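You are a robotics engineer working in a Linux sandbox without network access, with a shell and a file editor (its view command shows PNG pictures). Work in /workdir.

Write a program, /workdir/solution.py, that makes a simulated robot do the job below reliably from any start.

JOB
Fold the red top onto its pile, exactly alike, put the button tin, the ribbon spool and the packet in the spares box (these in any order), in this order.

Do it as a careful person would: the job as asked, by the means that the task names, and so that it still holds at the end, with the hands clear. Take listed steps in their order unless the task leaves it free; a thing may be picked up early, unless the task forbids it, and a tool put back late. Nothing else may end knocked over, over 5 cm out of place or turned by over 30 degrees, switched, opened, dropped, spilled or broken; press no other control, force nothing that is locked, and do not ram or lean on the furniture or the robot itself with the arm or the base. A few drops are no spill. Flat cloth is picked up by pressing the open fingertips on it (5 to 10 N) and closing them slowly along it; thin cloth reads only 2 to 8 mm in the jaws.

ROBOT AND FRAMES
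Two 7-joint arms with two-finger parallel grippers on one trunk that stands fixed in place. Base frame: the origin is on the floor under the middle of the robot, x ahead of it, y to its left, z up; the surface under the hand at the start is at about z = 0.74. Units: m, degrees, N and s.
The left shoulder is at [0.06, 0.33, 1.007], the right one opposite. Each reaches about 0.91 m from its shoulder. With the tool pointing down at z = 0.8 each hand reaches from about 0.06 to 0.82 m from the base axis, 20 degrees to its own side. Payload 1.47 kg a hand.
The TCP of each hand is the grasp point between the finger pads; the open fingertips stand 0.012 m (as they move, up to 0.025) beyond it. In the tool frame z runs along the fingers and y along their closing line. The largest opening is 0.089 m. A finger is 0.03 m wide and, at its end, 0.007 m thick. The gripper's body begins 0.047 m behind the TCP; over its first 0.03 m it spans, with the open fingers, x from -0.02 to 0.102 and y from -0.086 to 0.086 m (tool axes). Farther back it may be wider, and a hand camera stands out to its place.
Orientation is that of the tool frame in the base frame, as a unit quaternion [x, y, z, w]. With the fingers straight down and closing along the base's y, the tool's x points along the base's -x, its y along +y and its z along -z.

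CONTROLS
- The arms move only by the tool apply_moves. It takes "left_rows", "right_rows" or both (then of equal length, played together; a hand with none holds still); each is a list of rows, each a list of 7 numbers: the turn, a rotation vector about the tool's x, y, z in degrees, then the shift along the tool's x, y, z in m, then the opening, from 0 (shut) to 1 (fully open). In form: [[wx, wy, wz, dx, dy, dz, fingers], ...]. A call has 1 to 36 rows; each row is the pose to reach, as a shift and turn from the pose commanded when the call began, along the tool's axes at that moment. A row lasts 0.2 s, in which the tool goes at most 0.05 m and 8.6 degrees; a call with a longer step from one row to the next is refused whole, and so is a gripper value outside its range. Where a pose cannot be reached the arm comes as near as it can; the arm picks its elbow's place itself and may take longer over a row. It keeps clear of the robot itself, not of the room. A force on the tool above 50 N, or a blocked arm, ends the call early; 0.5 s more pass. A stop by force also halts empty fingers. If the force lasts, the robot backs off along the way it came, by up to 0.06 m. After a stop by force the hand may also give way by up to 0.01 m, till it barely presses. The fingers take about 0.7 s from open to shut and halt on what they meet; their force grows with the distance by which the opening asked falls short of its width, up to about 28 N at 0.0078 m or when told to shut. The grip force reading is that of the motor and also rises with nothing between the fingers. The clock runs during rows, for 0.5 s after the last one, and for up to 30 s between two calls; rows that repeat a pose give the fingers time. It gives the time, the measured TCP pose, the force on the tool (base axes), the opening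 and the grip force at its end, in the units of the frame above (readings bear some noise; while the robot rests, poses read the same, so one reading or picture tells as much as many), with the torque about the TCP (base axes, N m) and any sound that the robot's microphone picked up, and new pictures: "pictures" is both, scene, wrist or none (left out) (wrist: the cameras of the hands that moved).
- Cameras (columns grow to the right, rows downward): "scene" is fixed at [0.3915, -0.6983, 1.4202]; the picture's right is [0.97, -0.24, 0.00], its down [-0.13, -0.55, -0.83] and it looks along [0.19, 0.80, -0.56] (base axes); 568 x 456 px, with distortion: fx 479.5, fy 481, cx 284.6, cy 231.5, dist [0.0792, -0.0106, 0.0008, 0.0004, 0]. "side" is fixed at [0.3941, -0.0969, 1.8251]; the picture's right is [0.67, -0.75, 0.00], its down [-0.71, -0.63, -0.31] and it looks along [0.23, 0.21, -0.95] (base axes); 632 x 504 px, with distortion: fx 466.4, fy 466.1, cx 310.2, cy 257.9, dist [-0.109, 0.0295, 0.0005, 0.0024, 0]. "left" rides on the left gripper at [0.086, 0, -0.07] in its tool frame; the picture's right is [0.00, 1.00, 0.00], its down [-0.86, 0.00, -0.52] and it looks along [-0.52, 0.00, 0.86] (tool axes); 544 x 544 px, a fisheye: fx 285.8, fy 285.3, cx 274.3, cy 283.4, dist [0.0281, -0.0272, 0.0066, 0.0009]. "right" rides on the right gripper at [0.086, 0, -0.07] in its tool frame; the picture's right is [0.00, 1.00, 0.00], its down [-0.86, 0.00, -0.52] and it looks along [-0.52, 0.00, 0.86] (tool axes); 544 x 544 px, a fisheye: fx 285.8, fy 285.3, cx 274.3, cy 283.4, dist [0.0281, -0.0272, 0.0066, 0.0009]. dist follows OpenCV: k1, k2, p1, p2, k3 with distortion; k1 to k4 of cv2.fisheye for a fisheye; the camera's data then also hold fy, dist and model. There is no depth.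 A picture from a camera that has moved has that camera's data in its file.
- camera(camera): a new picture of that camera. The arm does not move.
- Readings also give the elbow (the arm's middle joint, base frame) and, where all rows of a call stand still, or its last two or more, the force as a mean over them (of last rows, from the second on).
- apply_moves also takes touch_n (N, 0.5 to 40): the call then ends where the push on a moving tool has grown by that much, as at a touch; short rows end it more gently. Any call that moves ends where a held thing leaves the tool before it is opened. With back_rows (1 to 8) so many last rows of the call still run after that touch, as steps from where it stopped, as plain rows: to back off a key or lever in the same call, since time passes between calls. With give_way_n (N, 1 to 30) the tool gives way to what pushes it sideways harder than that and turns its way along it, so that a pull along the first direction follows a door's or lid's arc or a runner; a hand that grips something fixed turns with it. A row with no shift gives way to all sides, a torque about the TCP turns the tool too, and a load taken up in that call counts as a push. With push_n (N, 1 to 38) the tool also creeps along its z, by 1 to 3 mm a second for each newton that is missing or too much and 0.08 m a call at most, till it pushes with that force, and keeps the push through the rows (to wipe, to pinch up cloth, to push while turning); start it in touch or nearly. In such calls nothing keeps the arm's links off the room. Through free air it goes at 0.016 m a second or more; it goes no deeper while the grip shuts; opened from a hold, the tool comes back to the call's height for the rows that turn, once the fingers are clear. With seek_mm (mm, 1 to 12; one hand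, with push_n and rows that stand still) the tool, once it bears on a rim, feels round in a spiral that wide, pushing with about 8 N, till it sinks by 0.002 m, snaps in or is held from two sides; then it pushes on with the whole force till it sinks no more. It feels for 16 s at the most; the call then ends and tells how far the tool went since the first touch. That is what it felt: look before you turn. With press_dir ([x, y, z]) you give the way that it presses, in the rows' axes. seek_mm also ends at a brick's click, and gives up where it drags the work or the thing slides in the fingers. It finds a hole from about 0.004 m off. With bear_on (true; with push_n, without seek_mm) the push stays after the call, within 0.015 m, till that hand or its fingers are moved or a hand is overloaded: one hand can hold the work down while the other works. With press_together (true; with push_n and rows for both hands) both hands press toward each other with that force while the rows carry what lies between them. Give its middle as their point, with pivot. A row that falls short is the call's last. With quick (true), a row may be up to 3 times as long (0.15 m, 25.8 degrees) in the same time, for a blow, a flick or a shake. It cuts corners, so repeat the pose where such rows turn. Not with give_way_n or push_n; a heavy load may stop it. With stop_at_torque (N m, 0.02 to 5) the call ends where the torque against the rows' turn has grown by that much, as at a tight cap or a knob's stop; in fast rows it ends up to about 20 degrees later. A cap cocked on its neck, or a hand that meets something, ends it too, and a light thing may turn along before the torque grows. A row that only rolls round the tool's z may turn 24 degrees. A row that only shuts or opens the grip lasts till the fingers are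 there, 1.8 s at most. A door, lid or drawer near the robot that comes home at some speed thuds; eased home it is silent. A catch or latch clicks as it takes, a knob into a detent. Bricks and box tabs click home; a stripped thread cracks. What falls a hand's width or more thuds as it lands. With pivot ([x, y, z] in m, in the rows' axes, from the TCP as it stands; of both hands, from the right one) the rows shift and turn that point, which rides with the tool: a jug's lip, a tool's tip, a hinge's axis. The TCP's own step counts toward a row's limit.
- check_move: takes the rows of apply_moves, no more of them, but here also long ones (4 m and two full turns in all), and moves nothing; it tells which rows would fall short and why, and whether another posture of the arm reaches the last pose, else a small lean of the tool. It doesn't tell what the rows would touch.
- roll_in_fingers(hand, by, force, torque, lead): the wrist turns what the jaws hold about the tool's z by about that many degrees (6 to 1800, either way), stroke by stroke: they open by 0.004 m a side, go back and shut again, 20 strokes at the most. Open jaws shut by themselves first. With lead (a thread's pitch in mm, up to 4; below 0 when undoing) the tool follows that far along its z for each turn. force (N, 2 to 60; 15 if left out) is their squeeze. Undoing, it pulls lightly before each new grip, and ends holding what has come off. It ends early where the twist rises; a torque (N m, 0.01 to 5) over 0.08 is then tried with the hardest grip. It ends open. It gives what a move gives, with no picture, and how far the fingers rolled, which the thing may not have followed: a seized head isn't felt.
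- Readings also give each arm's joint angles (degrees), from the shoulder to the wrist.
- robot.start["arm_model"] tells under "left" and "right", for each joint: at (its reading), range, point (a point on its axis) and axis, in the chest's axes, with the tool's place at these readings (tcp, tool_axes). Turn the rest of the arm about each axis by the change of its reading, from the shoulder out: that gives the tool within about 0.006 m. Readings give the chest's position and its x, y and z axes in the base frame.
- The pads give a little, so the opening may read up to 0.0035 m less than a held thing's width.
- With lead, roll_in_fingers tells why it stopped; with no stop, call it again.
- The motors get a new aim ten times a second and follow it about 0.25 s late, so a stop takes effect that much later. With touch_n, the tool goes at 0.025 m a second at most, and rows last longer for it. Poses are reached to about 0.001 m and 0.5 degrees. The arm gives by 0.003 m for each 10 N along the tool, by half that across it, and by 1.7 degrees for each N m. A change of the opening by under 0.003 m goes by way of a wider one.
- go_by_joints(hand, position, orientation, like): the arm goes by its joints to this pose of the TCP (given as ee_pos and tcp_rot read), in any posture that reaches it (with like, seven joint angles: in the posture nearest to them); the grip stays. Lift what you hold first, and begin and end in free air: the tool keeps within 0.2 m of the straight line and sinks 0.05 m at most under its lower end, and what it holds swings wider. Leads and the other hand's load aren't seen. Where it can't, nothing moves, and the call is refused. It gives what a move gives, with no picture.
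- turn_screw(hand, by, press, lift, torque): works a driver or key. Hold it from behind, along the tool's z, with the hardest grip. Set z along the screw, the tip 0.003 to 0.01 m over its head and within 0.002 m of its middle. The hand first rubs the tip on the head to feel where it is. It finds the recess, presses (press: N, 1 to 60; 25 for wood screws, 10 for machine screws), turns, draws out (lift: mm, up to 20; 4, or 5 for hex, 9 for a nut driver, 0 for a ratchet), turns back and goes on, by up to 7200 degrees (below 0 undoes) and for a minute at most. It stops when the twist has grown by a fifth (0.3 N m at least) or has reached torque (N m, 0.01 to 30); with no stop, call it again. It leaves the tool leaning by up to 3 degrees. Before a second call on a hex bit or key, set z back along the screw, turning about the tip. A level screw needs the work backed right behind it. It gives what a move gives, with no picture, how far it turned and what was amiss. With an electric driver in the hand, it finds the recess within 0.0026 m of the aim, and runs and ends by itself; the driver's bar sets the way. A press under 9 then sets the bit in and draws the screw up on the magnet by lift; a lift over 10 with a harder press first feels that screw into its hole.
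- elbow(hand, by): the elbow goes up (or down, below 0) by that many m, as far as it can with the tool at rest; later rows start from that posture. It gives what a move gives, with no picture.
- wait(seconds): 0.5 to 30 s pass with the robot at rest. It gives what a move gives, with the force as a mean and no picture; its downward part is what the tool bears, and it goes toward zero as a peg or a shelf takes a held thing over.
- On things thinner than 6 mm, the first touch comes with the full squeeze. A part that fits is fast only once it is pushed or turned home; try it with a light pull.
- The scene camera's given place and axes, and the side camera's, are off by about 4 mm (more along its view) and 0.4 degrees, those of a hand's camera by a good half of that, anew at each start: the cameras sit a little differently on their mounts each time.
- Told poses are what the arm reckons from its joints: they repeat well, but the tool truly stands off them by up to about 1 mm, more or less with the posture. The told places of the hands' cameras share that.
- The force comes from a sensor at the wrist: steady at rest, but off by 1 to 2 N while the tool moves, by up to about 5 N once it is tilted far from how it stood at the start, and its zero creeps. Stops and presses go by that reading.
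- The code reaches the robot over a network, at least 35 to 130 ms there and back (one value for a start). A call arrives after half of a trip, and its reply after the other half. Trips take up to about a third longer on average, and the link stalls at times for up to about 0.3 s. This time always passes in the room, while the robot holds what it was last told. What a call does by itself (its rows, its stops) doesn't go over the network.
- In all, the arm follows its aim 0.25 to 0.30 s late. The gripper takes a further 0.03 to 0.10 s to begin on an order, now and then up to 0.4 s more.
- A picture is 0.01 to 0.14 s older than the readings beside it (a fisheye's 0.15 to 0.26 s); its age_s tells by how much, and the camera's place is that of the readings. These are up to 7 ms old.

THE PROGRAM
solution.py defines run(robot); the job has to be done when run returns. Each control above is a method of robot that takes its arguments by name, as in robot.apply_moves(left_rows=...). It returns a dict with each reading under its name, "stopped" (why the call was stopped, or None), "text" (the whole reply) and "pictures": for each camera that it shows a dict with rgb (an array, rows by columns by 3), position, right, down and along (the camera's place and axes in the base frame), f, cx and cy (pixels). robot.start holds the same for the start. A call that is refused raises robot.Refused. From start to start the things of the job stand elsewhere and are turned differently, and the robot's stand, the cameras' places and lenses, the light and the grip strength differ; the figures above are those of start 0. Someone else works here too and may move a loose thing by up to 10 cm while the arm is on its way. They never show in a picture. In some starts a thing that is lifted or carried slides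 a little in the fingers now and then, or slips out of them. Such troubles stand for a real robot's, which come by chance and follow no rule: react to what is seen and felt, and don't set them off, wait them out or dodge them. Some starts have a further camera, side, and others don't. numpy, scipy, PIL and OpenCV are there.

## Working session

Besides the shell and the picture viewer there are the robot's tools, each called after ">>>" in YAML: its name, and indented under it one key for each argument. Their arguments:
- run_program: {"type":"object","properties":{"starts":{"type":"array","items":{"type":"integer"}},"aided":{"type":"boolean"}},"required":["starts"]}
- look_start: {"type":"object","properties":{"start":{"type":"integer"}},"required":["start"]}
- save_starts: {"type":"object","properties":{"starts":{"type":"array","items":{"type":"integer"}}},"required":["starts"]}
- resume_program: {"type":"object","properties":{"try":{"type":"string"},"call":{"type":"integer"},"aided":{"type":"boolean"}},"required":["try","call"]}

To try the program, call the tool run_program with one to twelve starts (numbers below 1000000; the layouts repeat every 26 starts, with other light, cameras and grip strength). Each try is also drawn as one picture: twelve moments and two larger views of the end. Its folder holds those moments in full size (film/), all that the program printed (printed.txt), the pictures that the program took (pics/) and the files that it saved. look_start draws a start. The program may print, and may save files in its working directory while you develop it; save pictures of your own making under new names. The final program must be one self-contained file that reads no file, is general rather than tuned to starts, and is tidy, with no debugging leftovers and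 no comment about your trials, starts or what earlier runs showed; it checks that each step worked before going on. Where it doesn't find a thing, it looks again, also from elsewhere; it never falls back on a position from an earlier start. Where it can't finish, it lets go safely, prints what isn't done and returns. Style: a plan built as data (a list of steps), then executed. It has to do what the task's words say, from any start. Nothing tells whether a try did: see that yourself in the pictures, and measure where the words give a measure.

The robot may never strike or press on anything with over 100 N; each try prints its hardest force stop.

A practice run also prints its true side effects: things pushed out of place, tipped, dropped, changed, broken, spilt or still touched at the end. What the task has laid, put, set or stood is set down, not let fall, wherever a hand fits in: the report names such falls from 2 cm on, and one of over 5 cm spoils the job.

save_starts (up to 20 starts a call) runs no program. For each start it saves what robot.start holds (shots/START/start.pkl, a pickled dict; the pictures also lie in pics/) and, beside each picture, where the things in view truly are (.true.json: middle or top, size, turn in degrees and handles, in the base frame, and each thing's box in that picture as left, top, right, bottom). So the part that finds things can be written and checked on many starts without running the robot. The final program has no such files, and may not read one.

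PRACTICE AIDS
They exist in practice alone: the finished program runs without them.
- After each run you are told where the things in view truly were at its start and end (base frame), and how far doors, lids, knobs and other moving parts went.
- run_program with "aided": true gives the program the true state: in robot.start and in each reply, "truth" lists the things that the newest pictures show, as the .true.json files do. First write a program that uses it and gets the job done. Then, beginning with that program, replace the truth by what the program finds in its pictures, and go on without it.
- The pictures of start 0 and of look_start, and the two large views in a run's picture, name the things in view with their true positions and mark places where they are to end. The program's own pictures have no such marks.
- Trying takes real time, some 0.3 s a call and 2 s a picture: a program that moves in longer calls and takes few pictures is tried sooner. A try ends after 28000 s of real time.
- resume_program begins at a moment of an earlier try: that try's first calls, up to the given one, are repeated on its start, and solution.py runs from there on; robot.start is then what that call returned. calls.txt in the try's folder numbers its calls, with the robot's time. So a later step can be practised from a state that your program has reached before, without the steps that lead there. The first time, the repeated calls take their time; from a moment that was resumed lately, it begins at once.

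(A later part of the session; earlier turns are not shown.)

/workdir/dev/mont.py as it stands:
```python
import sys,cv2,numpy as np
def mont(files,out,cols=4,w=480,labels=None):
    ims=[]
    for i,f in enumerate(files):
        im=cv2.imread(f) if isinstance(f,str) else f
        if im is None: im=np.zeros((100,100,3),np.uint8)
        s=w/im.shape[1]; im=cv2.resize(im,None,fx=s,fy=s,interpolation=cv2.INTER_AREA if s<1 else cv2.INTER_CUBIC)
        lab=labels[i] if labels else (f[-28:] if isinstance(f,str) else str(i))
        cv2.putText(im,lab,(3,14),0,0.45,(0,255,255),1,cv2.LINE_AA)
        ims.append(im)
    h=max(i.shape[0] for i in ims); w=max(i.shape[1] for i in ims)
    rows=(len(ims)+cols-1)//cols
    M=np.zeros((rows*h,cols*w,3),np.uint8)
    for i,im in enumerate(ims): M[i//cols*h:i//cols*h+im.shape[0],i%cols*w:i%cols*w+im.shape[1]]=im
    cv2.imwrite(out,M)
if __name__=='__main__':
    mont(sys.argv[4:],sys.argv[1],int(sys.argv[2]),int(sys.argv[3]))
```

>>> run_program:
  starts: [26,27,35,39,42,44,46,47,22,23,24,25]
  aided: true

```text
start 26: the program ran to its end; ended at 475 s after 251 calls; force stops 0; side effects: none; picture: runs/025_start26/film.png
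truly, at the start (base frame, m): red top middle [0.368, 0.094, 0.772], its own corners (two of the hem, then the upper outer ends) [[0.345, 0.018, 0.741], [0.362, 0.089, 0.741], [0.478, 0.106, 0.741], [0.277, 0.07, 0.741]], the middle of its top edge [0.419, 0.164, 0.745], 21% lying open; button tin middle [0.644, 0.014, 0.75], turned -34.0 degrees; spares box top [0.692, -0.228, 0.753], turned 179.0 degrees; ribbon spool middle [0.545, -0.092, 0.759], turned -64.0 degrees; packet middle [0.549, -0.222, 0.759], turned -20.0 degrees; folded red top middle [0.36, -0.321, 0.801], turned -90.0 degrees; folded red top middle [0.368, -0.315, 0.78], turned -89.0 degrees; folded red top middle [0.36, -0.323, 0.759], turned -91.0 degrees; order board middle [0.36, -0.32, 0.744], turned -90.0 degrees; spares board middle [0.61, -0.26, 0.744], turned -90.0 degrees
truly, at the end (base frame, m): red top middle [0.343, -0.317, 0.824], its own corners (two of the hem, then the upper outer ends) [[0.426, -0.235, 0.816], [0.433, -0.368, 0.815], [0.365, -0.297, 0.82], [0.378, -0.351, 0.819]], the middle of its top edge [0.459, -0.304, 0.815], 28% lying open; button tin middle [0.74, -0.209, 0.758], turned -115.0 degrees; spares box top [0.696, -0.227, 0.753], turned 174.0 degrees; ribbon spool middle [0.477, -0.134, 0.752], turned -82.0 degrees; packet middle [0.549, -0.222, 0.759], turned -20.0 degrees; folded red top middle [0.36, -0.321, 0.801], turned -90.0 degrees; folded red top middle [0.368, -0.315, 0.78], turned -89.0 degrees; folded red top middle [0.36, -0.323, 0.759], turned -91.0 degrees; order board middle [0.36, -0.32, 0.744], turned -90.0 degrees; spares board middle [0.61, -0.26, 0.744], turned -90.0 degrees
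make room for folding: the fingers didn't get the ribbon spool
put the ribbon spool in the spares box: the place for the ribbon spool wasn't free
put the ribbon spool in the spares box: the place for the ribbon spool wasn't free
put the ribbon spool in the spares box: the place for the ribbon spool wasn't free
Not done: put the ribbon spool in the spares box; put the button tin in the spares box; put the packet in the spares box

start 27: the program ran to its end; ended at 354 s after 183 calls; force stops 0; side effects: none; picture: runs/025_start27/film.png
truly, at the start (base frame, m): red top middle [0.404, 0.18, 0.772], its own corners (two of the hem, then the upper outer ends) [[0.387, 0.103, 0.741], [0.398, 0.175, 0.741], [0.512, 0.201, 0.741], [0.315, 0.148, 0.741]], the middle of its top edge [0.448, 0.255, 0.745], 21% lying open; button tin middle [0.625, -0.229, 0.759], turned -22.0 degrees; spares box top [0.612, -0.341, 0.753], turned -89.0 degrees; ribbon spool middle [0.624, -0.037, 0.752], turned 122.0 degrees; packet middle [0.543, -0.081, 0.755], turned 97.0 degrees; folded red top middle [0.348, -0.272, 0.801], turned -91.0 degrees; folded red top middle [0.355, -0.267, 0.78], turned -90.0 degrees; folded red top middle [0.348, -0.275, 0.759], turned -92.0 degrees; order board middle [0.348, -0.271, 0.744], turned -91.0 degrees; spares board middle [0.611, -0.261, 0.744], turned -89.0 degrees; spares box middle [0.612, -0.341, 0.766], turned -89.0 degrees
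truly, at the end (base frame, m): red top middle [0.334, -0.271, 0.824], its own corners (two of the hem, then the upper outer ends) [[0.432, -0.185, 0.822], [0.412, -0.335, 0.826], [0.339, -0.257, 0.823], [0.355, -0.287, 0.825]], the middle of its top edge [0.444, -0.279, 0.813], 29% lying open; button tin middle [0.584, -0.316, 0.763], turned -102.0 degrees; spares box top [0.612, -0.341, 0.753], turned -89.0 degrees; ribbon spool middle [0.643, -0.317, 0.765], turned 110.0 degrees; packet middle [0.613, -0.368, 0.763], turned 0.0 degrees; spares box middle [0.612, -0.341, 0.766], turned -89.0 degrees; folded red top middle [0.348, -0.272, 0.801], turned -91.0 degrees; spares board middle [0.611, -0.261, 0.744], turned -89.0 degrees; folded red top middle [0.355, -0.267, 0.78], turned -90.0 degrees; folded red top middle [0.348, -0.275, 0.759], turned -92.0 degrees; order board middle [0.348, -0.271, 0.744], turned -91.0 degrees
All done.

start 35: the program ran to its end; ended at 350 s after 190 calls; force stops 0; side effects: none; picture: runs/025_start35/film.png
truly, at the start (base frame, m): red top middle [0.469, 0.046, 0.772], its own corners (two of the hem, then the upper outer ends) [[0.484, -0.032, 0.741], [0.467, 0.038, 0.741], [0.561, 0.107, 0.741], [0.4, -0.019, 0.741]], the middle of its top edge [0.481, 0.132, 0.745], 21% lying open; button tin middle [0.619, 0.054, 0.75], turned -93.0 degrees; spares box top [0.639, -0.295, 0.753], turned -167.0 degrees; ribbon spool middle [0.703, -0.157, 0.759], turned -31.0 degrees; packet middle [0.529, -0.103, 0.759], turned 20.0 degrees; folded red top middle [0.348, -0.36, 0.801], turned -87.0 degrees; folded red top middle [0.355, -0.352, 0.78], turned -86.0 degrees; folded red top middle [0.351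, -0.36, 0.759], turned -88.0 degrees; order board middle [0.348, -0.359, 0.744], turned -87.0 degrees
truly, at the end (base frame, m): red top middle [0.326, -0.36, 0.825], its own corners (two of the hem, then the upper outer ends) [[0.404, -0.311, 0.816], [0.363, -0.441, 0.813], [0.331, -0.325, 0.827], [0.349, -0.385, 0.828]], the middle of its top edge [0.461, -0.347, 0.812], 30% lying open; button tin middle [0.602, -0.279, 0.763], turned -87.0 degrees; spares box top [0.639, -0.295, 0.753], turned -166.0 degrees; ribbon spool middle [0.66, -0.264, 0.765], turned -35.0 degrees; packet middle [0.647, -0.32, 0.763], turned 15.0 degrees; spares box middle [0.639, -0.295, 0.766], turned -166.0 degrees; spares board middle [0.61, -0.26, 0.744], turned -90.0 degrees; folded red top middle [0.348, -0.36, 0.801], turned -87.0 degrees; folded red top middle [0.355, -0.352, 0.78], turned -86.0 degrees; folded red top middle [0.351, -0.36, 0.759], turned -88.0 degrees; order board middle [0.348, -0.359, 0.744], turned -87.0 degrees
All done.

start 39: the program ran to its end; ended at 378 s after 195 calls; force stops 0; side effects: none; picture: runs/025_start39/film.png
truly, at the start (base frame, m): red top middle [0.489, 0.168, 0.772], its own corners (two of the hem, then the upper outer ends) [[0.481, 0.089, 0.741], [0.485, 0.161, 0.741], [0.595, 0.199, 0.741], [0.404, 0.126, 0.741]], the middle of its top edge [0.526, 0.246, 0.745], 20% lying open; button tin middle [0.629, -0.088, 0.759], turned -74.0 degrees; spares box top [0.611, -0.303, 0.753], turned -90.0 degrees; ribbon spool middle [0.756, -0.143, 0.752], turned -111.0 degrees; packet middle [0.698, 0.013, 0.75], turned -134.0 degrees; folded red top middle [0.349, -0.29, 0.801], turned -87.0 degrees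; folded red top middle [0.357, -0.282, 0.78], turned -85.0 degrees; folded red top middle [0.352, -0.29, 0.759], turned -88.0 degrees; order board middle [0.349, -0.289, 0.744], turned -87.0 degrees; spares board middle [0.611, -0.223, 0.744], turned -90.0 degrees; spares box middle [0.611, -0.303, 0.766], turned -90.0 degrees
truly, at the end (base frame, m): red top middle [0.332, -0.284, 0.827], its own corners (two of the hem, then the upper outer ends) [[0.428, -0.231, 0.814], [0.411, -0.316, 0.816], [0.341, -0.244, 0.828], [0.325, -0.302, 0.831]], the middle of its top edge [0.453, -0.273, 0.813], 26% lying open; button tin middle [0.581, -0.269, 0.763], turned -136.0 degrees; spares box top [0.611, -0.299, 0.753], turned -90.0 degrees; ribbon spool middle [0.644, -0.273, 0.765], turned -126.0 degrees; packet middle [0.614, -0.322, 0.763], turned -180.0 degrees; spares box middle [0.611, -0.299, 0.766], turned -90.0 degrees; folded red top middle [0.349, -0.29, 0.801], turned -87.0 degrees; spares board middle [0.612, -0.223, 0.744], turned -90.0 degrees; folded red top middle [0.357, -0.282, 0.78], turned -85.0 degrees; folded red top middle [0.352, -0.29, 0.759], turned -88.0 degrees; order board middle [0.349, -0.289, 0.744], turned -87.0 degrees
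make room for folding: the fingers didn't get the packet
All done.

start 42: the program ran to its end; ended at 404 s after 201 calls; force stops 0; side effects: none; picture: runs/025_start42/film.png
truly, at the start (base frame, m): red top middle [0.378, 0.106, 0.772], its own corners (two of the hem, then the upper outer ends) [[0.37, 0.027, 0.741], [0.374, 0.099, 0.741], [0.483, 0.138, 0.741], [0.294, 0.064, 0.741]], the middle of its top edge [0.414, 0.185, 0.745], 20% lying open; button tin middle [0.753, -0.137, 0.75], turned -1.0 degrees; spares box top [0.662, -0.321, 0.753], turned -96.0 degrees; ribbon spool middle [0.662, -0.126, 0.761], turned 105.0 degrees; packet middle [0.659, 0.021, 0.75], turned -104.0 degrees
truly, at the end (base frame, m): red top middle [0.343, -0.24, 0.823], its own corners (two of the hem, then the upper outer ends) [[0.448, -0.175, 0.815], [0.45, -0.291, 0.821], [0.348, -0.217, 0.829], [0.351, -0.26, 0.819]], the middle of its top edge [0.455, -0.248, 0.813], 27% lying open; button tin middle [0.633, -0.293, 0.763], turned -22.0 degrees; spares box top [0.662, -0.321, 0.753], turned -96.0 degrees; ribbon spool middle [0.701, -0.301, 0.765], turned 80.0 degrees; packet middle [0.662, -0.346, 0.763], turned 174.0 degrees; spares box middle [0.662, -0.321, 0.766], turned -96.0 degrees; spares board middle [0.607, -0.271, 0.744], turned -89.0 degrees; folded red top middle [0.357, -0.248, 0.801], turned -94.0 degrees; folded red top middle [0.362, -0.246, 0.78], turned -93.0 degrees; folded red top middle [0.356, -0.254, 0.759], turned -96.0 degrees; order board middle [0.356, -0.247, 0.744], turned -94.0 degrees
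spread the top out: stopped in row 1 (left hand): the arm was blocked (arm near the robot's body); the commanded pose is now the measured one
All done.

start 44: the program ran to its end; ended at 393 s after 204 calls; force stops 0; side effects: none; picture: runs/025_start44/film.png
truly, at the start (base frame, m): red top middle [0.473, 0.103, 0.772], its own corners (two of the hem, then the upper outer ends) [[0.476, 0.024, 0.741], [0.469, 0.096, 0.741], [0.572, 0.15, 0.741], [0.395, 0.05, 0.741]], the middle of its top edge [0.497, 0.186, 0.745], 20% lying open; button tin middle [0.757, -0.121, 0.75], turned 23.0 degrees; spares box top [0.594, -0.269, 0.753], turned 4.0 degrees; ribbon spool middle [0.489, -0.015, 0.752], turned -10.0 degrees; packet middle [0.656, -0.035, 0.75], turned -3.0 degrees; folded red top middle [0.354, -0.312, 0.801], turned -89.0 degrees; folded red top middle [0.361, -0.305, 0.78], turned -88.0 degrees; folded red top middle [0.354, -0.313, 0.759], turned -91.0 degrees
truly, at the end (base frame, m): red top middle [0.34, -0.309, 0.825], its own corners (two of the hem, then the upper outer ends) [[0.46, -0.239, 0.812], [0.413, -0.385, 0.822], [0.336, -0.271, 0.828], [0.369, -0.342, 0.825]], the middle of its top edge [0.457, -0.315, 0.813], 28% lying open; button tin middle [0.558, -0.245, 0.763], turned 11.0 degrees; spares box top [0.594, -0.269, 0.753], turned 4.0 degrees; ribbon spool middle [0.629, -0.241, 0.765], turned -72.0 degrees; packet middle [0.765, -0.215, 0.75], turned -6.0 degrees; folded red top middle [0.354, -0.312, 0.801], turned -89.0 degrees; spares box middle [0.594, -0.269, 0.766], turned 4.0 degrees; folded red top middle [0.361, -0.305, 0.78], turned -88.0 degrees; spares board middle [0.61, -0.258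, 0.744], turned -95.0 degrees; folded red top middle [0.354, -0.313, 0.759], turned -91.0 degrees; order board middle [0.353, -0.311, 0.744], turned -89.0 degrees
fold the top in half: the fingers caught too little cloth
All done.

start 46: the program ran to its end; ended at 366 s after 191 calls; force stops 0; side effects: none; picture: runs/025_start46/film.png
truly, at the start (base frame, m): red top middle [0.452, 0.167, 0.772], its own corners (two of the hem, then the upper outer ends) [[0.452, 0.087, 0.741], [0.448, 0.16, 0.741], [0.553, 0.21, 0.741], [0.372, 0.116, 0.741]], the middle of its top edge [0.479, 0.249, 0.745], 20% lying open; button tin middle [0.702, -0.037, 0.758], turned -130.0 degrees; spares box top [0.632, -0.281, 0.753], turned -93.0 degrees; ribbon spool middle [0.649, -0.165, 0.761], turned -120.0 degrees; packet middle [0.576, -0.018, 0.756], turned 119.0 degrees; folded red top middle [0.361, -0.304, 0.801], turned -90.0 degrees; folded red top middle [0.369, -0.298, 0.78], turned -89.0 degrees; folded red top middle [0.361, -0.307, 0.759], turned -92.0 degrees; order board middle [0.361, -0.303, 0.744], turned -90.0 degrees; spares board middle [0.636, -0.201, 0.744], turned -93.0 degrees; spares box middle [0.632, -0.281, 0.766], turned -93.0 degrees
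truly, at the end (base frame, m): red top middle [0.345, -0.305, 0.822], its own corners (two of the hem, then the upper outer ends) [[0.419, -0.189, 0.786], [0.428, -0.381, 0.823], [0.359, -0.272, 0.824], [0.356, -0.33, 0.822]], the middle of its top edge [0.468, -0.317, 0.813], 30% lying open; button tin middle [0.602, -0.254, 0.763], turned -141.0 degrees; spares box top [0.634, -0.28, 0.753], turned -94.0 degrees; ribbon spool middle [0.668, -0.259, 0.765], turned 160.0 degrees; packet middle [0.632, -0.308, 0.763], turned 177.0 degrees; spares box middle [0.634, -0.28, 0.766], turned -94.0 degrees; folded red top middle [0.361, -0.304, 0.801], turned -90.0 degrees; spares board middle [0.64, -0.2, 0.744], turned -94.0 degrees; folded red top middle [0.369, -0.298, 0.78], turned -89.0 degrees; folded red top middle [0.361, -0.307, 0.759], turned -92.0 degrees; order board middle [0.361, -0.303, 0.744], turned -90.0 degrees
All done.

start 47: the program ran to its end; ended at 423 s after 208 calls; force stops 0; side effects: none; picture: runs/025_start47/film.png
truly, at the start (base frame, m): red top middle [0.418, 0.149, 0.772], its own corners (two of the hem, then the upper outer ends) [[0.389, 0.075, 0.741], [0.412, 0.144, 0.741], [0.528, 0.152, 0.741], [0.325, 0.131, 0.741]], the middle of its top edge [0.473, 0.215, 0.745], 20% lying open; button tin middle [0.629, -0.068, 0.75], turned -17.0 degrees; spares box top [0.693, -0.363, 0.753], turned -93.0 degrees; ribbon spool middle [0.494, -0.044, 0.752], turned 89.0 degrees; packet middle [0.691, 0.025, 0.75], turned -2.0 degrees; folded red top middle [0.347, -0.366, 0.801], turned -89.0 degrees; folded red top middle [0.355, -0.36, 0.78], turned -88.0 degrees; folded red top middle [0.347, -0.368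, 0.759], turned -91.0 degrees; order board middle [0.347, -0.365, 0.744], turned -89.0 degrees; spares board middle [0.698, -0.283, 0.744], turned -93.0 degrees
truly, at the end (base frame, m): red top middle [0.329, -0.364, 0.826], its own corners (two of the hem, then the upper outer ends) [[0.4, -0.32, 0.813], [0.412, -0.436, 0.816], [0.343, -0.322, 0.836], [0.366, -0.392, 0.826]], the middle of its top edge [0.445, -0.368, 0.813], 28% lying open; button tin middle [0.665, -0.34, 0.763], turned -34.0 degrees; spares box top [0.693, -0.363, 0.753], turned -93.0 degrees; ribbon spool middle [0.73, -0.345, 0.765], turned 15.0 degrees; packet middle [0.689, -0.393, 0.763], turned -3.0 degrees; spares box middle [0.693, -0.363, 0.766], turned -93.0 degrees; spares board middle [0.698, -0.283, 0.744], turned -93.0 degrees; folded red top middle [0.347, -0.366, 0.801], turned -89.0 degrees; folded red top middle [0.355, -0.36, 0.78], turned -88.0 degrees; folded red top middle [0.347, -0.368, 0.759], turned -91.0 degrees; order board middle [0.347, -0.365, 0.744], turned -89.0 degrees
make room for folding: the fingers didn't get the ribbon spool
All done.

start 22: the program ran to its end; ended at 378 s after 191 calls; force stops 0; side effects: none; picture: runs/025_start22/film.png
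truly, at the start (base frame, m): red top middle [0.387, 0.24, 0.772], its own corners (two of the hem, then the upper outer ends) [[0.373, 0.162, 0.741], [0.381, 0.234, 0.741], [0.494, 0.265, 0.741], [0.299, 0.204, 0.741]], the middle of its top edge [0.428, 0.316, 0.745], 20% lying open; button tin middle [0.592, 0.121, 0.75], turned 98.0 degrees; spares box top [0.609, -0.255, 0.753], turned -90.0 degrees; ribbon spool middle [0.739, -0.068, 0.752], turned 170.0 degrees; packet middle [0.5, -0.038, 0.755], turned -174.0 degrees; folded red top middle [0.353, -0.245, 0.801], turned -92.0 degrees; folded red top middle [0.359, -0.241, 0.78], turned -91.0 degrees; folded red top middle [0.353, -0.249, 0.759], turned -93.0 degrees
truly, at the end (base frame, m): red top middle [0.334, -0.24, 0.825], its own corners (two of the hem, then the upper outer ends) [[0.431, -0.206, 0.82], [0.411, -0.312, 0.832], [0.324, -0.214, 0.832], [0.359, -0.249, 0.818]], the middle of its top edge [0.449, -0.227, 0.814], 27% lying open; button tin middle [0.579, -0.23, 0.763], turned 88.0 degrees; spares box top [0.609, -0.254, 0.753], turned -90.0 degrees; ribbon spool middle [0.644, -0.23, 0.765], turned 134.0 degrees; packet middle [0.613, -0.281, 0.763], turned -180.0 degrees; spares box middle [0.609, -0.254, 0.766], turned -90.0 degrees; folded red top middle [0.353, -0.245, 0.801], turned -92.0 degrees; spares board middle [0.61, -0.175, 0.744], turned -90.0 degrees; folded red top middle [0.359, -0.241, 0.78], turned -91.0 degrees; folded red top middle [0.353, -0.249, 0.759], turned -93.0 degrees; order board middle [0.353, -0.244, 0.744], turned -92.0 degrees
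All done.

start 23: the program ran to its end; ended at 351 s after 181 calls; force stops 0; side effects: none; picture: runs/025_start23/film.png
truly, at the start (base frame, m): red top middle [0.422, 0.071, 0.772], its own corners (two of the hem, then the upper outer ends) [[0.411, -0.008, 0.741], [0.417, 0.065, 0.741], [0.529, 0.099, 0.741], [0.336, 0.033, 0.741]], the middle of its top edge [0.462, 0.148, 0.745], 20% lying open; button tin middle [0.754, -0.09, 0.75], turned -62.0 degrees; spares box top [0.61, -0.34, 0.753], turned -90.0 degrees; ribbon spool middle [0.699, 0.053, 0.752], turned 87.0 degrees; packet middle [0.605, -0.213, 0.759], turned -9.0 degrees; folded red top middle [0.347, -0.351, 0.801], turned -90.0 degrees; folded red top middle [0.355, -0.345, 0.78], turned -89.0 degrees; folded red top middle [0.347, -0.354, 0.759], turned -92.0 degrees; order board middle [0.347, -0.35, 0.744], turned -91.0 degrees; spares board middle [0.61, -0.26, 0.744], turned -90.0 degrees; spares box middle [0.61, -0.34, 0.766], turned -90.0 degrees
truly, at the end (base frame, m): red top middle [0.339, -0.345, 0.824], its own corners (two of the hem, then the upper outer ends) [[0.42, -0.254, 0.806], [0.436, -0.384, 0.818], [0.36, -0.31, 0.824], [0.375, -0.391, 0.827]], the middle of its top edge [0.452, -0.341, 0.813], 28% lying open; button tin middle [0.577, -0.318, 0.763], turned -80.0 degrees; spares box top [0.61, -0.34, 0.753], turned -90.0 degrees; ribbon spool middle [0.642, -0.318, 0.765], turned 77.0 degrees; packet middle [0.609, -0.368, 0.763], turned 0.0 degrees; spares box middle [0.61, -0.34, 0.766], turned -90.0 degrees; folded red top middle [0.347, -0.351, 0.801], turned -90.0 degrees; spares board middle [0.61, -0.26, 0.744], turned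 -90.0 degrees; folded red top middle [0.355, -0.345, 0.78], turned -89.0 degrees; folded red top middle [0.347, -0.353, 0.759], turned -92.0 degrees; order board middle [0.347, -0.35, 0.744], turned -91.0 degrees
All done.

start 24: the program ran to its end; ended at 366 s after 188 calls; force stops 0; side effects: none; picture: runs/025_start24/film.png
truly, at the start (base frame, m): red top middle [0.377, 0.241, 0.772], its own corners (two of the hem, then the upper outer ends) [[0.348, 0.167, 0.741], [0.371, 0.236, 0.741], [0.487, 0.244, 0.741], [0.284, 0.223, 0.741]], the middle of its top edge [0.432, 0.307, 0.745], 20% lying open; button tin middle [0.742, -0.161, 0.75], turned 94.0 degrees; spares box top [0.61, -0.24, 0.753], turned -90.0 degrees; ribbon spool middle [0.632, -0.018, 0.761], turned 4.0 degrees; packet middle [0.526, -0.009, 0.759], turned 35.0 degrees
truly, at the end (base frame, m): red top middle [0.343, -0.227, 0.825], its own corners (two of the hem, then the upper outer ends) [[0.45, -0.191, 0.814], [0.425, -0.291, 0.819], [0.361, -0.191, 0.827], [0.368, -0.269, 0.826]], the middle of its top edge [0.454, -0.23, 0.813], 25% lying open; button tin middle [0.578, -0.214, 0.763], turned 81.0 degrees; spares box top [0.61, -0.24, 0.753], turned -90.0 degrees; ribbon spool middle [0.642, -0.215, 0.765], turned -3.0 degrees; packet middle [0.612, -0.265, 0.763], turned 0.0 degrees; spares box middle [0.61, -0.24, 0.766], turned -90.0 degrees; folded red top middle [0.357, -0.23, 0.801], turned -93.0 degrees; folded red top middle [0.363, -0.226, 0.78], turned -92.0 degrees; spares board middle [0.61, -0.16, 0.744], turned -90.0 degrees; folded red top middle [0.357, -0.234, 0.759], turned -94.0 degrees; order board middle [0.357, -0.229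, 0.744], turned -93.0 degrees
All done.

start 25: the program ran to its end; ended at 378 s after 196 calls; force stops 0; side effects: none; picture: runs/025_start25/film.png
truly, at the start (base frame, m): red top middle [0.402, 0.092, 0.772], its own corners (two of the hem, then the upper outer ends) [[0.391, 0.013, 0.741], [0.397, 0.086, 0.741], [0.509, 0.12, 0.741], [0.316, 0.053, 0.741]], the middle of its top edge [0.441, 0.169, 0.745], 21% lying open; button tin middle [0.685, 0.059, 0.75], turned -93.0 degrees; spares box top [0.609, -0.332, 0.753], turned -90.0 degrees; ribbon spool middle [0.751, -0.153, 0.752], turned -166.0 degrees; packet middle [0.557, -0.079, 0.756], turned 29.0 degrees; folded red top middle [0.35, -0.323, 0.801], turned -86.0 degrees; folded red top middle [0.358, -0.314, 0.78], turned -85.0 degrees; folded red top middle [0.353, -0.322, 0.759], turned -88.0 degrees; order board middle [0.35, -0.322, 0.744], turned -87.0 degrees; spares board middle [0.608, -0.252, 0.744], turned -90.0 degrees; spares box middle [0.609, -0.332, 0.766], turned -90.0 degrees
truly, at the end (base frame, m): red top middle [0.331, -0.326, 0.823], its own corners (two of the hem, then the upper outer ends) [[0.42, -0.24, 0.819], [0.443, -0.358, 0.815], [0.331, -0.284, 0.829], [0.35, -0.34, 0.82]], the middle of its top edge [0.44, -0.315, 0.814], 28% lying open; button tin middle [0.574, -0.31, 0.763], turned -99.0 degrees; spares box top [0.609, -0.332, 0.753], turned -90.0 degrees; ribbon spool middle [0.638, -0.31, 0.765], turned 180.0 degrees; packet middle [0.608, -0.36, 0.763], turned 0.0 degrees; spares box middle [0.609, -0.332, 0.766], turned -90.0 degrees; folded red top middle [0.35, -0.323, 0.801], turned -86.0 degrees; folded red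 top middle [0.358, -0.314, 0.78], turned -85.0 degrees; spares board middle [0.608, -0.252, 0.744], turned -90.0 degrees; folded red top middle [0.353, -0.322, 0.759], turned -88.0 degrees; order board middle [0.35, -0.322, 0.744], turned -87.0 degrees
make room for folding: the fingers didn't get the packet
All done.
```

```bash
cd /workdir/dev; W=225 python show.py 025 2,-2,-1,E; for s in 26; do grep -v '^   top' ../runs/025_start$s/log.txt | cut -c1-170 | sed -n '1,32p'; echo ...;  grep -v '^   top' ../runs/025_start$s/log.txt | cut -c1-170 | grep -A22 -m1 '^\[box'; done; echo; tail -12 ../runs/025_start44/log.txt | cut -c1-170; grep -B6 -A6 'MOVE TROUBLE' ../runs/025_start42/log.txt | cut -c1-520
```

```text
26 {'smooth': 1}
[pile] 13/24 [0.362, -0.32] 0.0 [0.216, 0.18] 0.806 0.936
[lane] 15/28 0.19 0.528 [0.255, 0.248] -13.856
[find] 17/37
     tin 0.85 [ 2 -2] | pool 0.23 [1 3] t20 | cket 1.17 [ 1 -2]a-4 |  box 0.83 [ 2 -2]a1
[over] 23/46 r:[0.546,-0.089,0.85] y206 l[0,0] Fz-0 w69.7 j13 ribbon spool [-0.001, -0.002]
    pool 0.34 [0 2] t20
[gripped] 30/57 r:[0.545,-0.089,0.753] y206 l[0,0] Fz-0 w0.0 j11 0.749
PRINT make room for folding: the fingers didn't get the ribbon spool
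[find] 35/67
     tin 0.85 [ 2 -2] | pool 0.25 [ 4 -2] | cket 1.13 [ 1 -2]a-4 |  box 0.84 [ 2 -2]a1
TROUBLE check failed: make room for folding
[find] 35/74
     tin 0.85 [ 2 -2] | pool 0.25 [ 4 -2] | cket 1.13 [ 1 -2]a-4 |  box 0.84 [ 2 -2]a1
[over] 44/84 r:[0.604,-0.039,0.85] y208 l[0,0] Fz0 w70.0 j13 ribbon spool [-0.0, 0.002]
    pool 0.31 [3 0]
[gripped] 52/95 r:[0.604,-0.038,0.744] y208 l[0,0] Fz0 w44.0 j11 0.74
[carried] 54/99 r:[0.476,-0.132,0.799] y208 l[0,0] Fz0 w44.0 j14
[down] 59/108 r:[0.476,-0.132,0.744] y208 l[0,0] Fz-0 w44.0 j12 0.74
[over] 65/119 r:[0.646,0.012,0.85] y210 l[0,0] Fz0 w65.5 j13 button tin [-0.002, 0.001]
     tin 0.91 [1 0]
[gripped] 73/130 r:[0.645,0.014,0.744] y210 l[0,0] Fz0 w39.2 j12 0.741
[carried] 77/138 r:[0.588,-0.36,0.8] y210 l[0,0] Fz-0 w39.2 j8
[down] 80/144 r:[0.588,-0.36,0.753] y210 l[0,0] Fz0 w39.2 j7 0.749
[find] 86/157
     tin 0.28 [1 0] | pool 0.25 [ 5 -3] | cket 1.19 [ 0 -2]a-4 |  box 0.82 [ 3 -3]a1
[find] 91/163
     tin 0.67 [ -2 -10]
[shut] 101/251 l:[0.287,0.076,0.748] y145 l[16,-12] Fz3 w3.6 j-13 r:[0.46,0.106,0.748] y108 l[-6,19] Fz5 w2.8 j24
[taut] 107/411 l:[0.471,0.413,1.14] y46 l[0,0] Fz-0 w3.1 j-51 r:[0.369,0.001,1.14] y206 l[0,0] Fz-1 w3.1 j35 0.212 2 5.5 scene
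[release] 112/515 l:[0.573,0.384,0.748] y46 l[0,0] Fz5 w3.1 j-83 r:[0.473,-0.02,0.748] y206 l[0,0] Fz2 w3.1 j30
[look] 121/602
...
[box] 312/2159
     tin 0.15 [ -2 -10] | pool 0.29 [ 114 -230] | cket 1.18 [ 0 -2]a-4 |  box 0.88 [ 2 -2]a1
[gone] 318/2168 r:[0.588,-0.363,0.85] y256 l[0,0] Fz-0 w69.7 j7 ribbon spool 0.041445017
    pool 0.04 [ 114 -230]
[over] 321/2172 r:[0.588,-0.363,0.85] y256 l[0,0] Fz-1 w69.7 j7 ribbon spool [-0.001, 0.002]
    pool 0.22 [ 112 -227]
[gripped] 328/2182 r:[0.587,-0.36,0.753] y257 l[0,0] Fz2 w39.2 j7 0.749
[carried] 331/2187 r:[0.727,-0.207,0.799] y180 l[0,0] Fz-1 w39.2 j-4
[down] 335/2194 r:[0.726,-0.207,0.756] y180 l[0,0] Fz0 w39.2 j-4 0.753
[box] 340/2206
     tin 0.95 [ 4 -2] t8 | pool 0.26 [ 5 -3] | cket 1.15 [ 1 -2]a-4 |  box 0.84 [ 2 -2]a1 t8
TROUBLE check failed: put the ribbon spool in the spares box
[end] 346/2217 scene 0.028 602
   corners [[0.447, -0.398, 0.834], [0.435, -0.212, 0.829], [0.261, -0.223, 0.829], [0.253, -0.404, 0.825]] [0.343, -0.317, 0.824]
[offset] 346/2217 [-0.005, 0.008] 0.02 0.898
[box] 349/2225
     tin 0.93 [ 5 -1] t8 | pool 0.27 [ 5 -3] | cket 1.19 [ 1 -2]a-4 |  box 0.84 [ 3 -2]a1 t8
[over] 355/2234 r:[0.479,-0.136,0.85] y215 l[0,0] Fz-0 w70.0 j6 ribbon spool [-0.002, 0.003]
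    pool 0.37 [3 1]
[gripped] 363/2243 r:[0.476,-0.133,0.744] y215 l[0,0] Fz-0 w43.1 j3 0.74
[carried] 366/2248 r:[0.73,-0.207,0.799] y180 l[0,0] Fz-0 w43.1 j-5
[down] 368/2251 r:[0.73,-0.208,0.775] y180 l[0,0] Fz0 w43.1 j-5 0.771
[carried] 371/2256 r:[0.477,-0.132,0.799] y215 l[0,0] Fz-1 w43.1 j5

[over] 363/2451 r:[0.753,-0.121,0.85] y197 l[8,2] Fz-0 w66.1 j2 button tin [0.003, 0.003]
     tin 0.95 [-1  3]
[gripped] 370/2461 r:[0.756,-0.118,0.747] y197 l[8,2] Fz-0 w39.5 j2 0.741
[carried] 373/2466 r:[0.559,-0.244,0.801] y183 l[8,0] Fz-1 w39.5 j-2
[down] 376/2471 r:[0.559,-0.244,0.759] y183 l[8,1] Fz-0 w39.5 j-2 0.754
[box] 381/2483
     tin 0.94 [-3  4] | pool 0.60 [-2  2] | cket 0.93 [-139  -24]a0 |  box 0.87 [-1  2]a-1
[box] 385/2491
     tin 0.93 [-2  5] | pool 0.61 [0 3] | cket 0.93 [-136  -22]a6 |  box 0.88 [0 3]a-1
[box] 389/2500
     tin 0.94 [-2  5] | pool 0.61 [0 3] | cket 0.94 [-137  -23]a6 |  box 0.88 [0 3]a-1
PRINT All done.
[down] 40/75 r:[0.601,-0.184,0.754] y258 l[1,1] Fz1 w34.3 j16 0.749
[find] 47/90
     tin 0.91 [1 3] | pool 0.44 [-1  2] | cket 1.13 [-1  1]a6 |  box 0.77 [2 3]a0
[shut] 59/171 l:[0.296,0.075,0.747] y156 l[18,-8] Fz4 w3.2 j85 r:[0.467,0.137,0.748] y119 l[-9,18] Fz5 w3.6 j20
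   top [[0.369,0.027,0.741],[0.374,0.099,0.741],[0.469,0.133,0.751],[0.305,0.071,0.741]] neck [0.414, 0.185, 0.745] open 0.19 z 0.85
   TEXT left joints allow a turn about the tool's z of: [270.0, -30.0] right joints allow a turn about the tool's z of: [100.0, -310.0] stops so far: 1 stopped in row 1 (left hand): the arm was blocked (arm near the robot's body); the commanded pose is now the measure [-32.5, -10.5, 84.9, 168.9, -9.5, -5.3, 39.1] [26.5, 41.4, 19.7, 97.6, 10.5, 38.3, 94.2]
   MOVE TROUBLE stopped in row 1 (left hand): the arm was blocked (arm near the robot's body); the commanded pose is now the measured one ('left', [0.468, 0.401, 1.14, 46.144, 0.0, 0.0, nan], [0.296, 0.074, 0.747, 155.51, 17.802, -8.106, 0.0], [-32.5, -10.5, 84.9, 168.9, -9.5, -5.3, 39.1], [0.4, 0.0, 2.0]) ('right', [0.372, 0.013, 1.14, 206.144, 0.0, 0.0, nan], [0.467, 0.137, 0.748, 118.851, -9.088, 17.676, 0.0], [26.5, 41.4, 19.7, 97.6, 10.5, 38.3, 94.2], [0.2, -0.1, 1.7])
PRINT spread the top out: stopped in row 1 (left hand): the arm was blocked (arm near the robot's body); the commanded pose is now the measured one
   TEXT left joints allow a turn about the tool's z of: [270.0, -30.0] right joints allow a turn about the tool's z of: [100.0, -310.0] stops so far: 2 stopped in row 1 (left hand): the arm was blocked (arm near the robot's body); the commanded pose is now the measure [-32.5, -10.5, 84.9, 168.8, -9.5, -5.2, 39.0] [26.6, 41.4, 19.6, 97.4, 10.5, 38.5, 94.2]
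   MOVE TROUBLE stopped in row 1 (left hand): the arm was blocked (arm near the robot's body); the commanded pose is now the measured one ('left', [nan, nan, 0.752, nan, nan, nan, 0.156], [0.297, 0.074, 0.747, 155.51, 17.827, -7.993, 0.156], [-32.5, -10.5, 84.9, 168.8, -9.5, -5.2, 39.0], [0.4, 0.4, 3.1]) ('right', [nan, nan, 0.753, nan, nan, nan, 0.16], [0.468, 0.138, 0.748, 118.851, -9.088, 17.676, 0.16], [26.6, 41.4, 19.6, 97.4, 10.5, 38.5, 94.2], [0.3, -0.2, 1.4])
[look] 68/315
   top [[0.368,0.027,0.741],[0.374,0.1,0.741],[0.478,0.14,0.747],[0.299,0.07,0.741]] neck [0.415, 0.185, 0.745] open 0.2 z 0.849
[spread] 68/315 [0.491, 0.133] 194.715 0.223 0.072
TROUBLE check failed: spread the top out
[find] 71/324
     tin 0.92 [1 2] | pool 0.45 [-1  2] | cket 1.10 [-1  1]a6 |  box 0.77 [1 3]a0
```

View /workdir/dev/a.png

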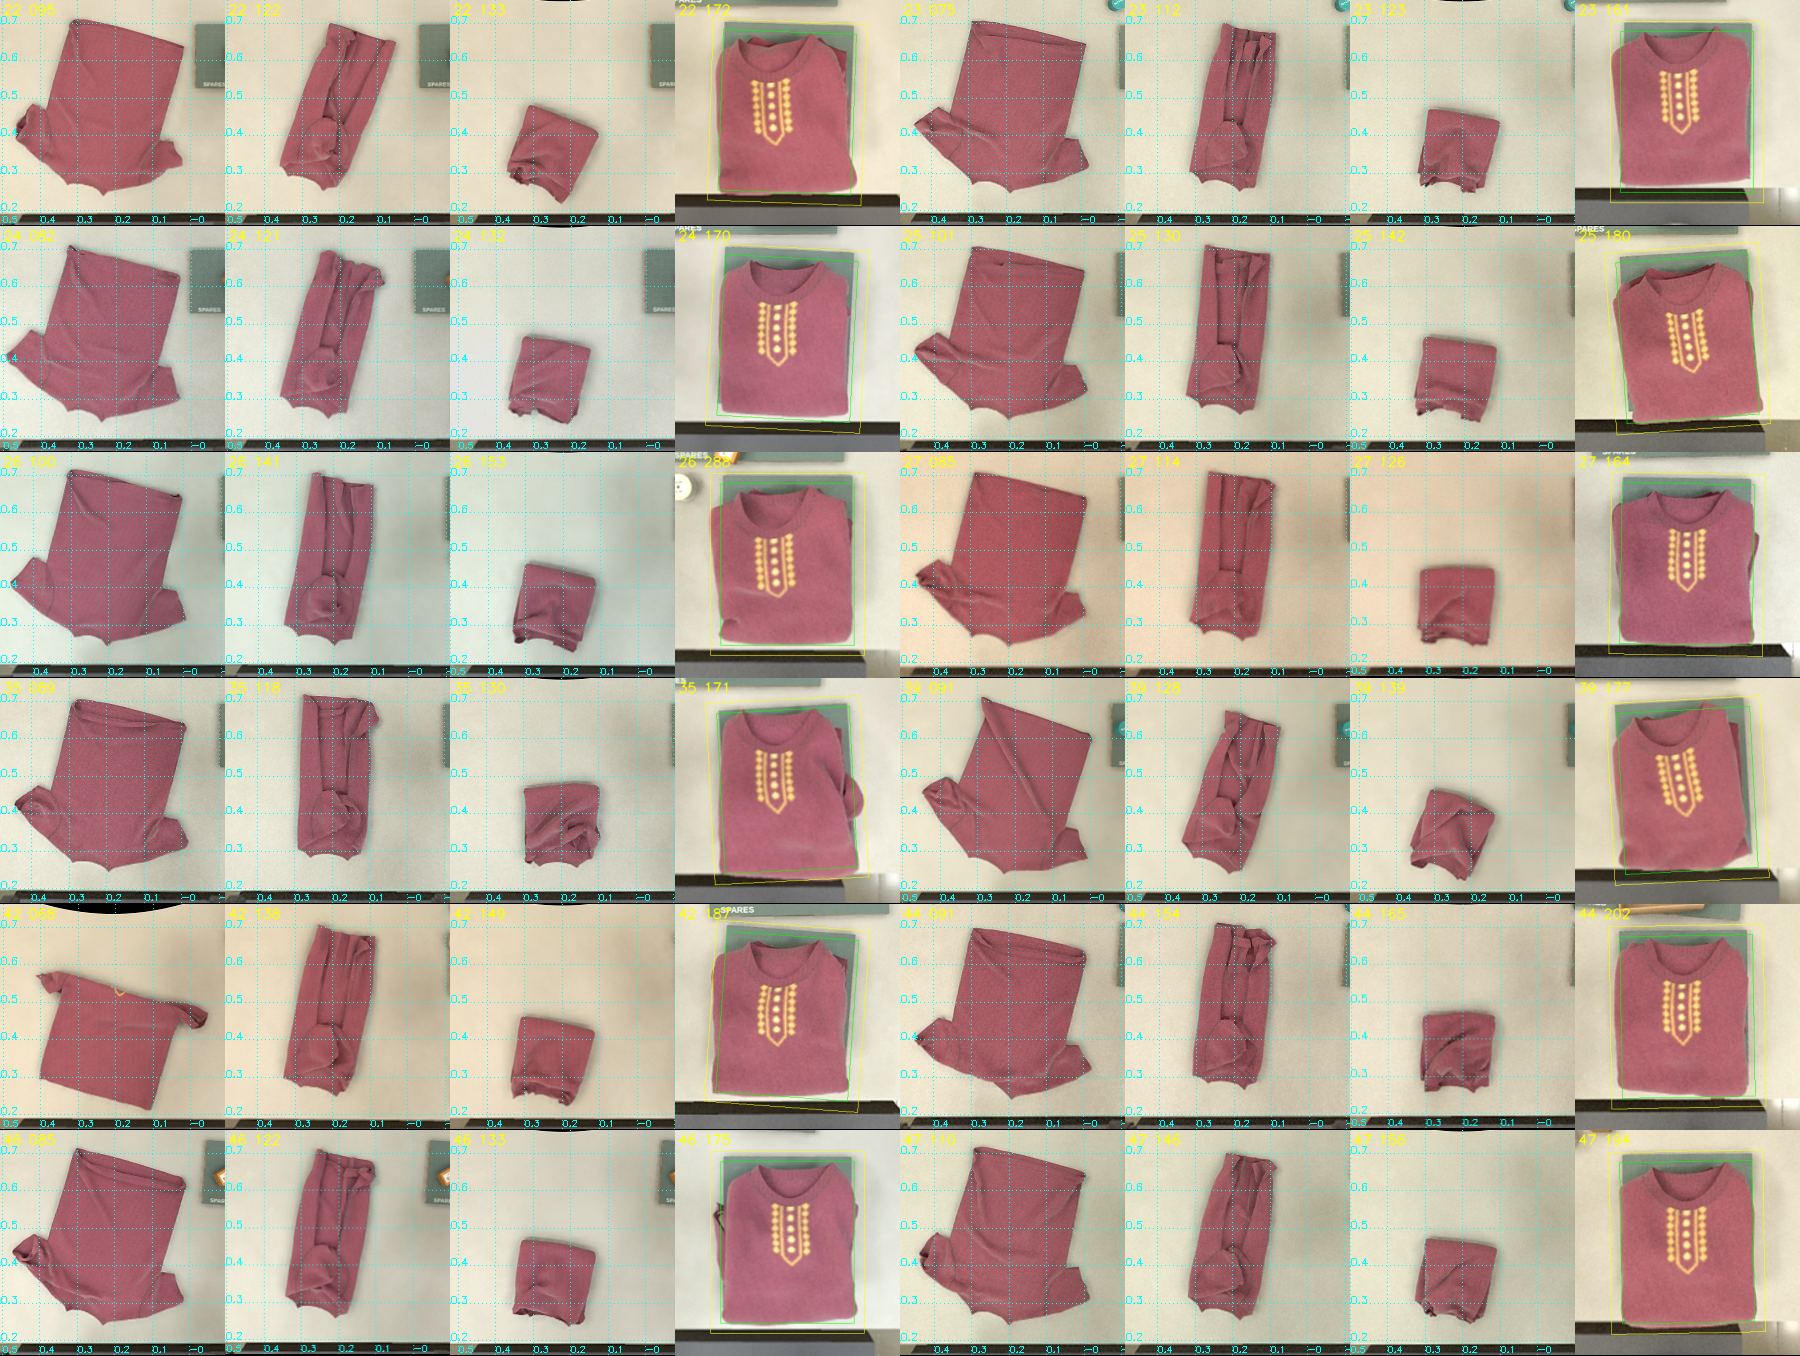

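```bash
cd /workdir/dev; grep -n camera ../runs/025_start26/calls.txt | sed -n '1,40p' | awk '{printf "%s | ", $0}' | cut -c1-1800; echo; grep -v '^   top' ../runs/025_start44/log.txt | cut -c1-150 | sed -n '4,24p'; ls ../runs/025_start44/pics/*right.png | tail -7 | xargs -n1 basename
```

```text
4:4 9.6 s camera | 6:6 11.8 s camera | 8:8 13.3 s camera | 10:10 14.9 s camera | 12:12 16.9 s camera | 15:15 22.1 s camera | 23:23 35.0 s camera | 24:24 37.2 s camera | 27:27 42.6 s camera | 37:37 64.4 s camera | 47:47 86.4 s camera | 49:49 90.8 s camera | 51:51 93.2 s camera | 57:57 106.8 s camera | 63:63 121.5 s camera | 72:72 145.9 s camera | 78:78 159.3 s camera | 85:85 176.0 s camera | 91:91 188.1 s camera | 98:98 202.9 s camera | 105:105 216.6 s camera | 113:113 230.3 s camera | 114:114 230.5 s camera | 123:123 255.3 s camera | 126:126 259.0 s camera | 128:128 260.6 s camera | 134:134 274.8 s camera | 140:140 289.3 s camera | 143:143 292.6 s camera | 144:144 292.8 s camera | 156:156 307.7 s camera | 158:158 309.4 s camera | 159:159 309.6 s camera | 161:161 312.1 s camera | 164:164 318.6 s camera | 166:166 320.0 s camera | 176:176 340.4 s camera | 178:178 344.9 s camera | 180:180 346.4 s camera | 181:181 346.6 s camera | 

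[find] 16/36
     tin 0.92 [-1  3] | pool 0.42 [3 3] | cket 1.09 [0 2]a3 |  box 0.81 [1 6]a2
[over] 22/45 r:[0.492,-0.012,0.85] y216 l[0,0] Fz0 w70.3 j17 ribbon spool [-0.001, 0.001]
    pool 0.37 [2 4]
[gripped] 29/172 r:[0.491,-0.01,0.753] y216 l[0,0] Fz-0 w44.1 j14 0.749
[carried] 32/205 r:[0.6,-0.142,0.799] y216 l[0,0] Fz-0 w44.1 j11
[down] 34/210 r:[0.601,-0.143,0.761] y216 l[0,0] Fz-0 w44.1 j11 0.758
[over] 42/223 r:[0.656,-0.033,0.85] y180 l[0,0] Fz-0 w60.4 j6 packet [0.003, 0.0]
    cket 1.09 [3 2]a-3
[gripped] 50/235 r:[0.659,-0.033,0.745] y174 l[0,0] Fz-0 w34.6 j4 0.741
[carried] 52/240 r:[0.768,-0.214,0.8] y174 l[0,0] Fz-0 w34.6 j2
[down] 57/250 r:[0.768,-0.215,0.745] y174 l[0,0] Fz0 w34.6 j2 0.741
[find] 63/264
     tin 0.93 [-3  2] | pool 0.60 [-1  5] | cket 1.05 [-2  5]a-6 |  box 0.82 [1 6]a2
[shut] 76/404 l:[0.399,0.064,0.748] y164 l[19,-5] Fz7 w4.2 j29 r:[0.556,0.155,0.748] y117 l[-9,18] Fz5 w3.4 j10
[taut] 87/634 l:[0.482,0.456,1.14] y46 l[0,0] Fz-1 w3.4 j-52 r:[0.358,-0.037,1.14] y206 l[0,0] Fz-1 w4.2 j19 0.254 0.8 5.6 scene
[release] 92/717 l:[0.585,0.426,0.748] y46 l[0,0] Fz2 w3.0 j-132 r:[0.463,-0.059,0.748] y206 l[0,0] Fz2 w4.2 j17
[look] 101/764
[spread] 101/764 [0.578, 0.185] 169.251 0.339 0.159
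[page] 101/764 0.316 0.606
[shut] 111/818 l:[0.293,0.366,0.745] y259 l[-2,-12] Fz6 w3.4 j22 r:[0.243,0.125,0.746] y79 l[3,12] Fz6 w2.7 j13
208_right.png
219_right.png
221_right.png
225_right.png
236_right.png
238_right.png
240_right.png
```

```bash
cd /workdir/dev; R=../runs/025_start; python mont.py b.png 3 544 ${R}26/pics/161_right.png ${R}26/pics/166_right.png ${R}44/pics/240_right.png
```

```text
[ WARN:0@0.006] global loadsave.cpp:275 findDecoder imread_('../runs/025_start26/pics/161_right.png'): can't open/read file: check file path/integrity
[ WARN:0@0.009] global loadsave.cpp:275 findDecoder imread_('../runs/025_start26/pics/166_right.png'): can't open/read file: check file path/integrity
```

View /workdir/dev/b.png

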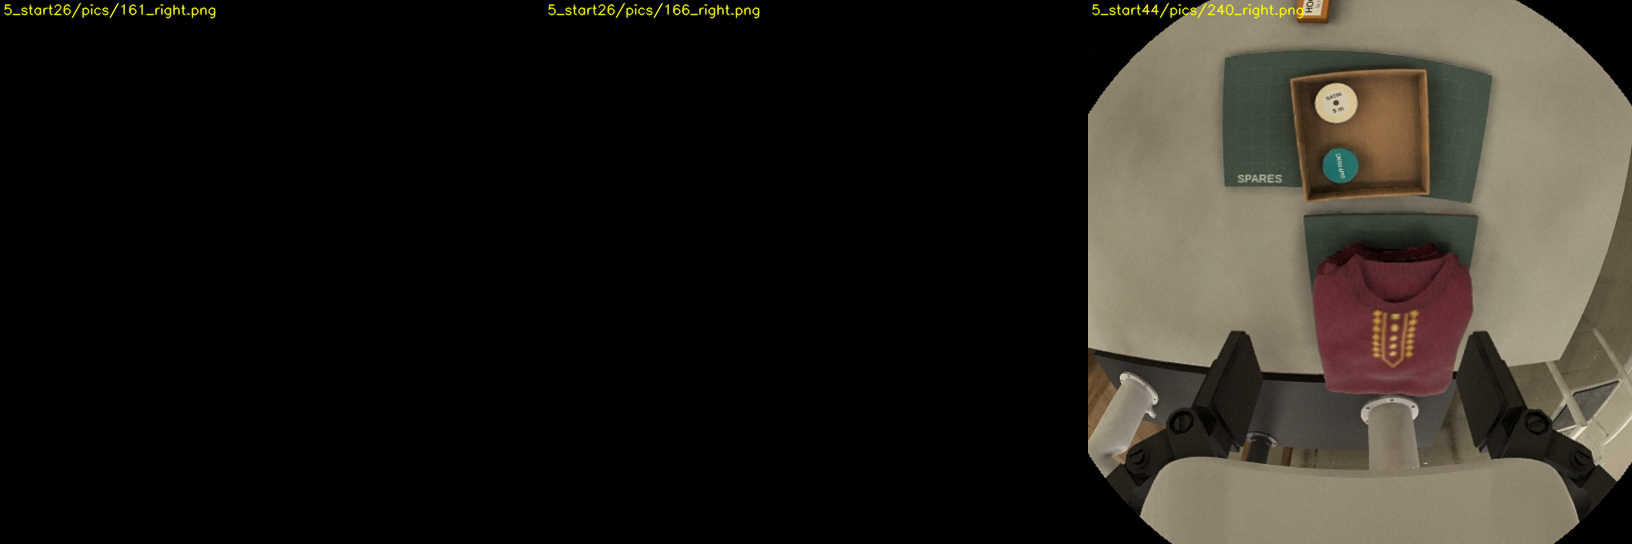

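```bash
cd /workdir/dev; R=../runs/025_start; ls ${R}26/pics/*right.png | xargs -n1 basename | tr '\n' ' '; F=$(ls ${R}26/pics/*right.png | awk -F/ '$NF>"185"' | sed -n '3,5p'); echo $F; python mont.py b.png 3 544 $F
```

```text
000_right.png 005_right.png 007_right.png 010_right.png 014_right.png 018_right.png 028_right.png 029_right.png 033_right.png 046_right.png 060_right.png 156_right.png 158_right.png 171_right.png 175_right.png 188_right.png 191_right.png 194_right.png 197_right.png 199_right.png 210_right.png 212_right.png 215_right.png 218_right.png 221_right.png 235_right.png 238_right.png 240_right.png 243_right.png 246_right.png 260_right.png 262_right.png 264_right.png 267_right.png 270_right.png 284_right.png 286_right.png 288_right.png ../runs/025_start26/pics/194_right.png ../runs/025_start26/pics/197_right.png ../runs/025_start26/pics/199_right.png
```

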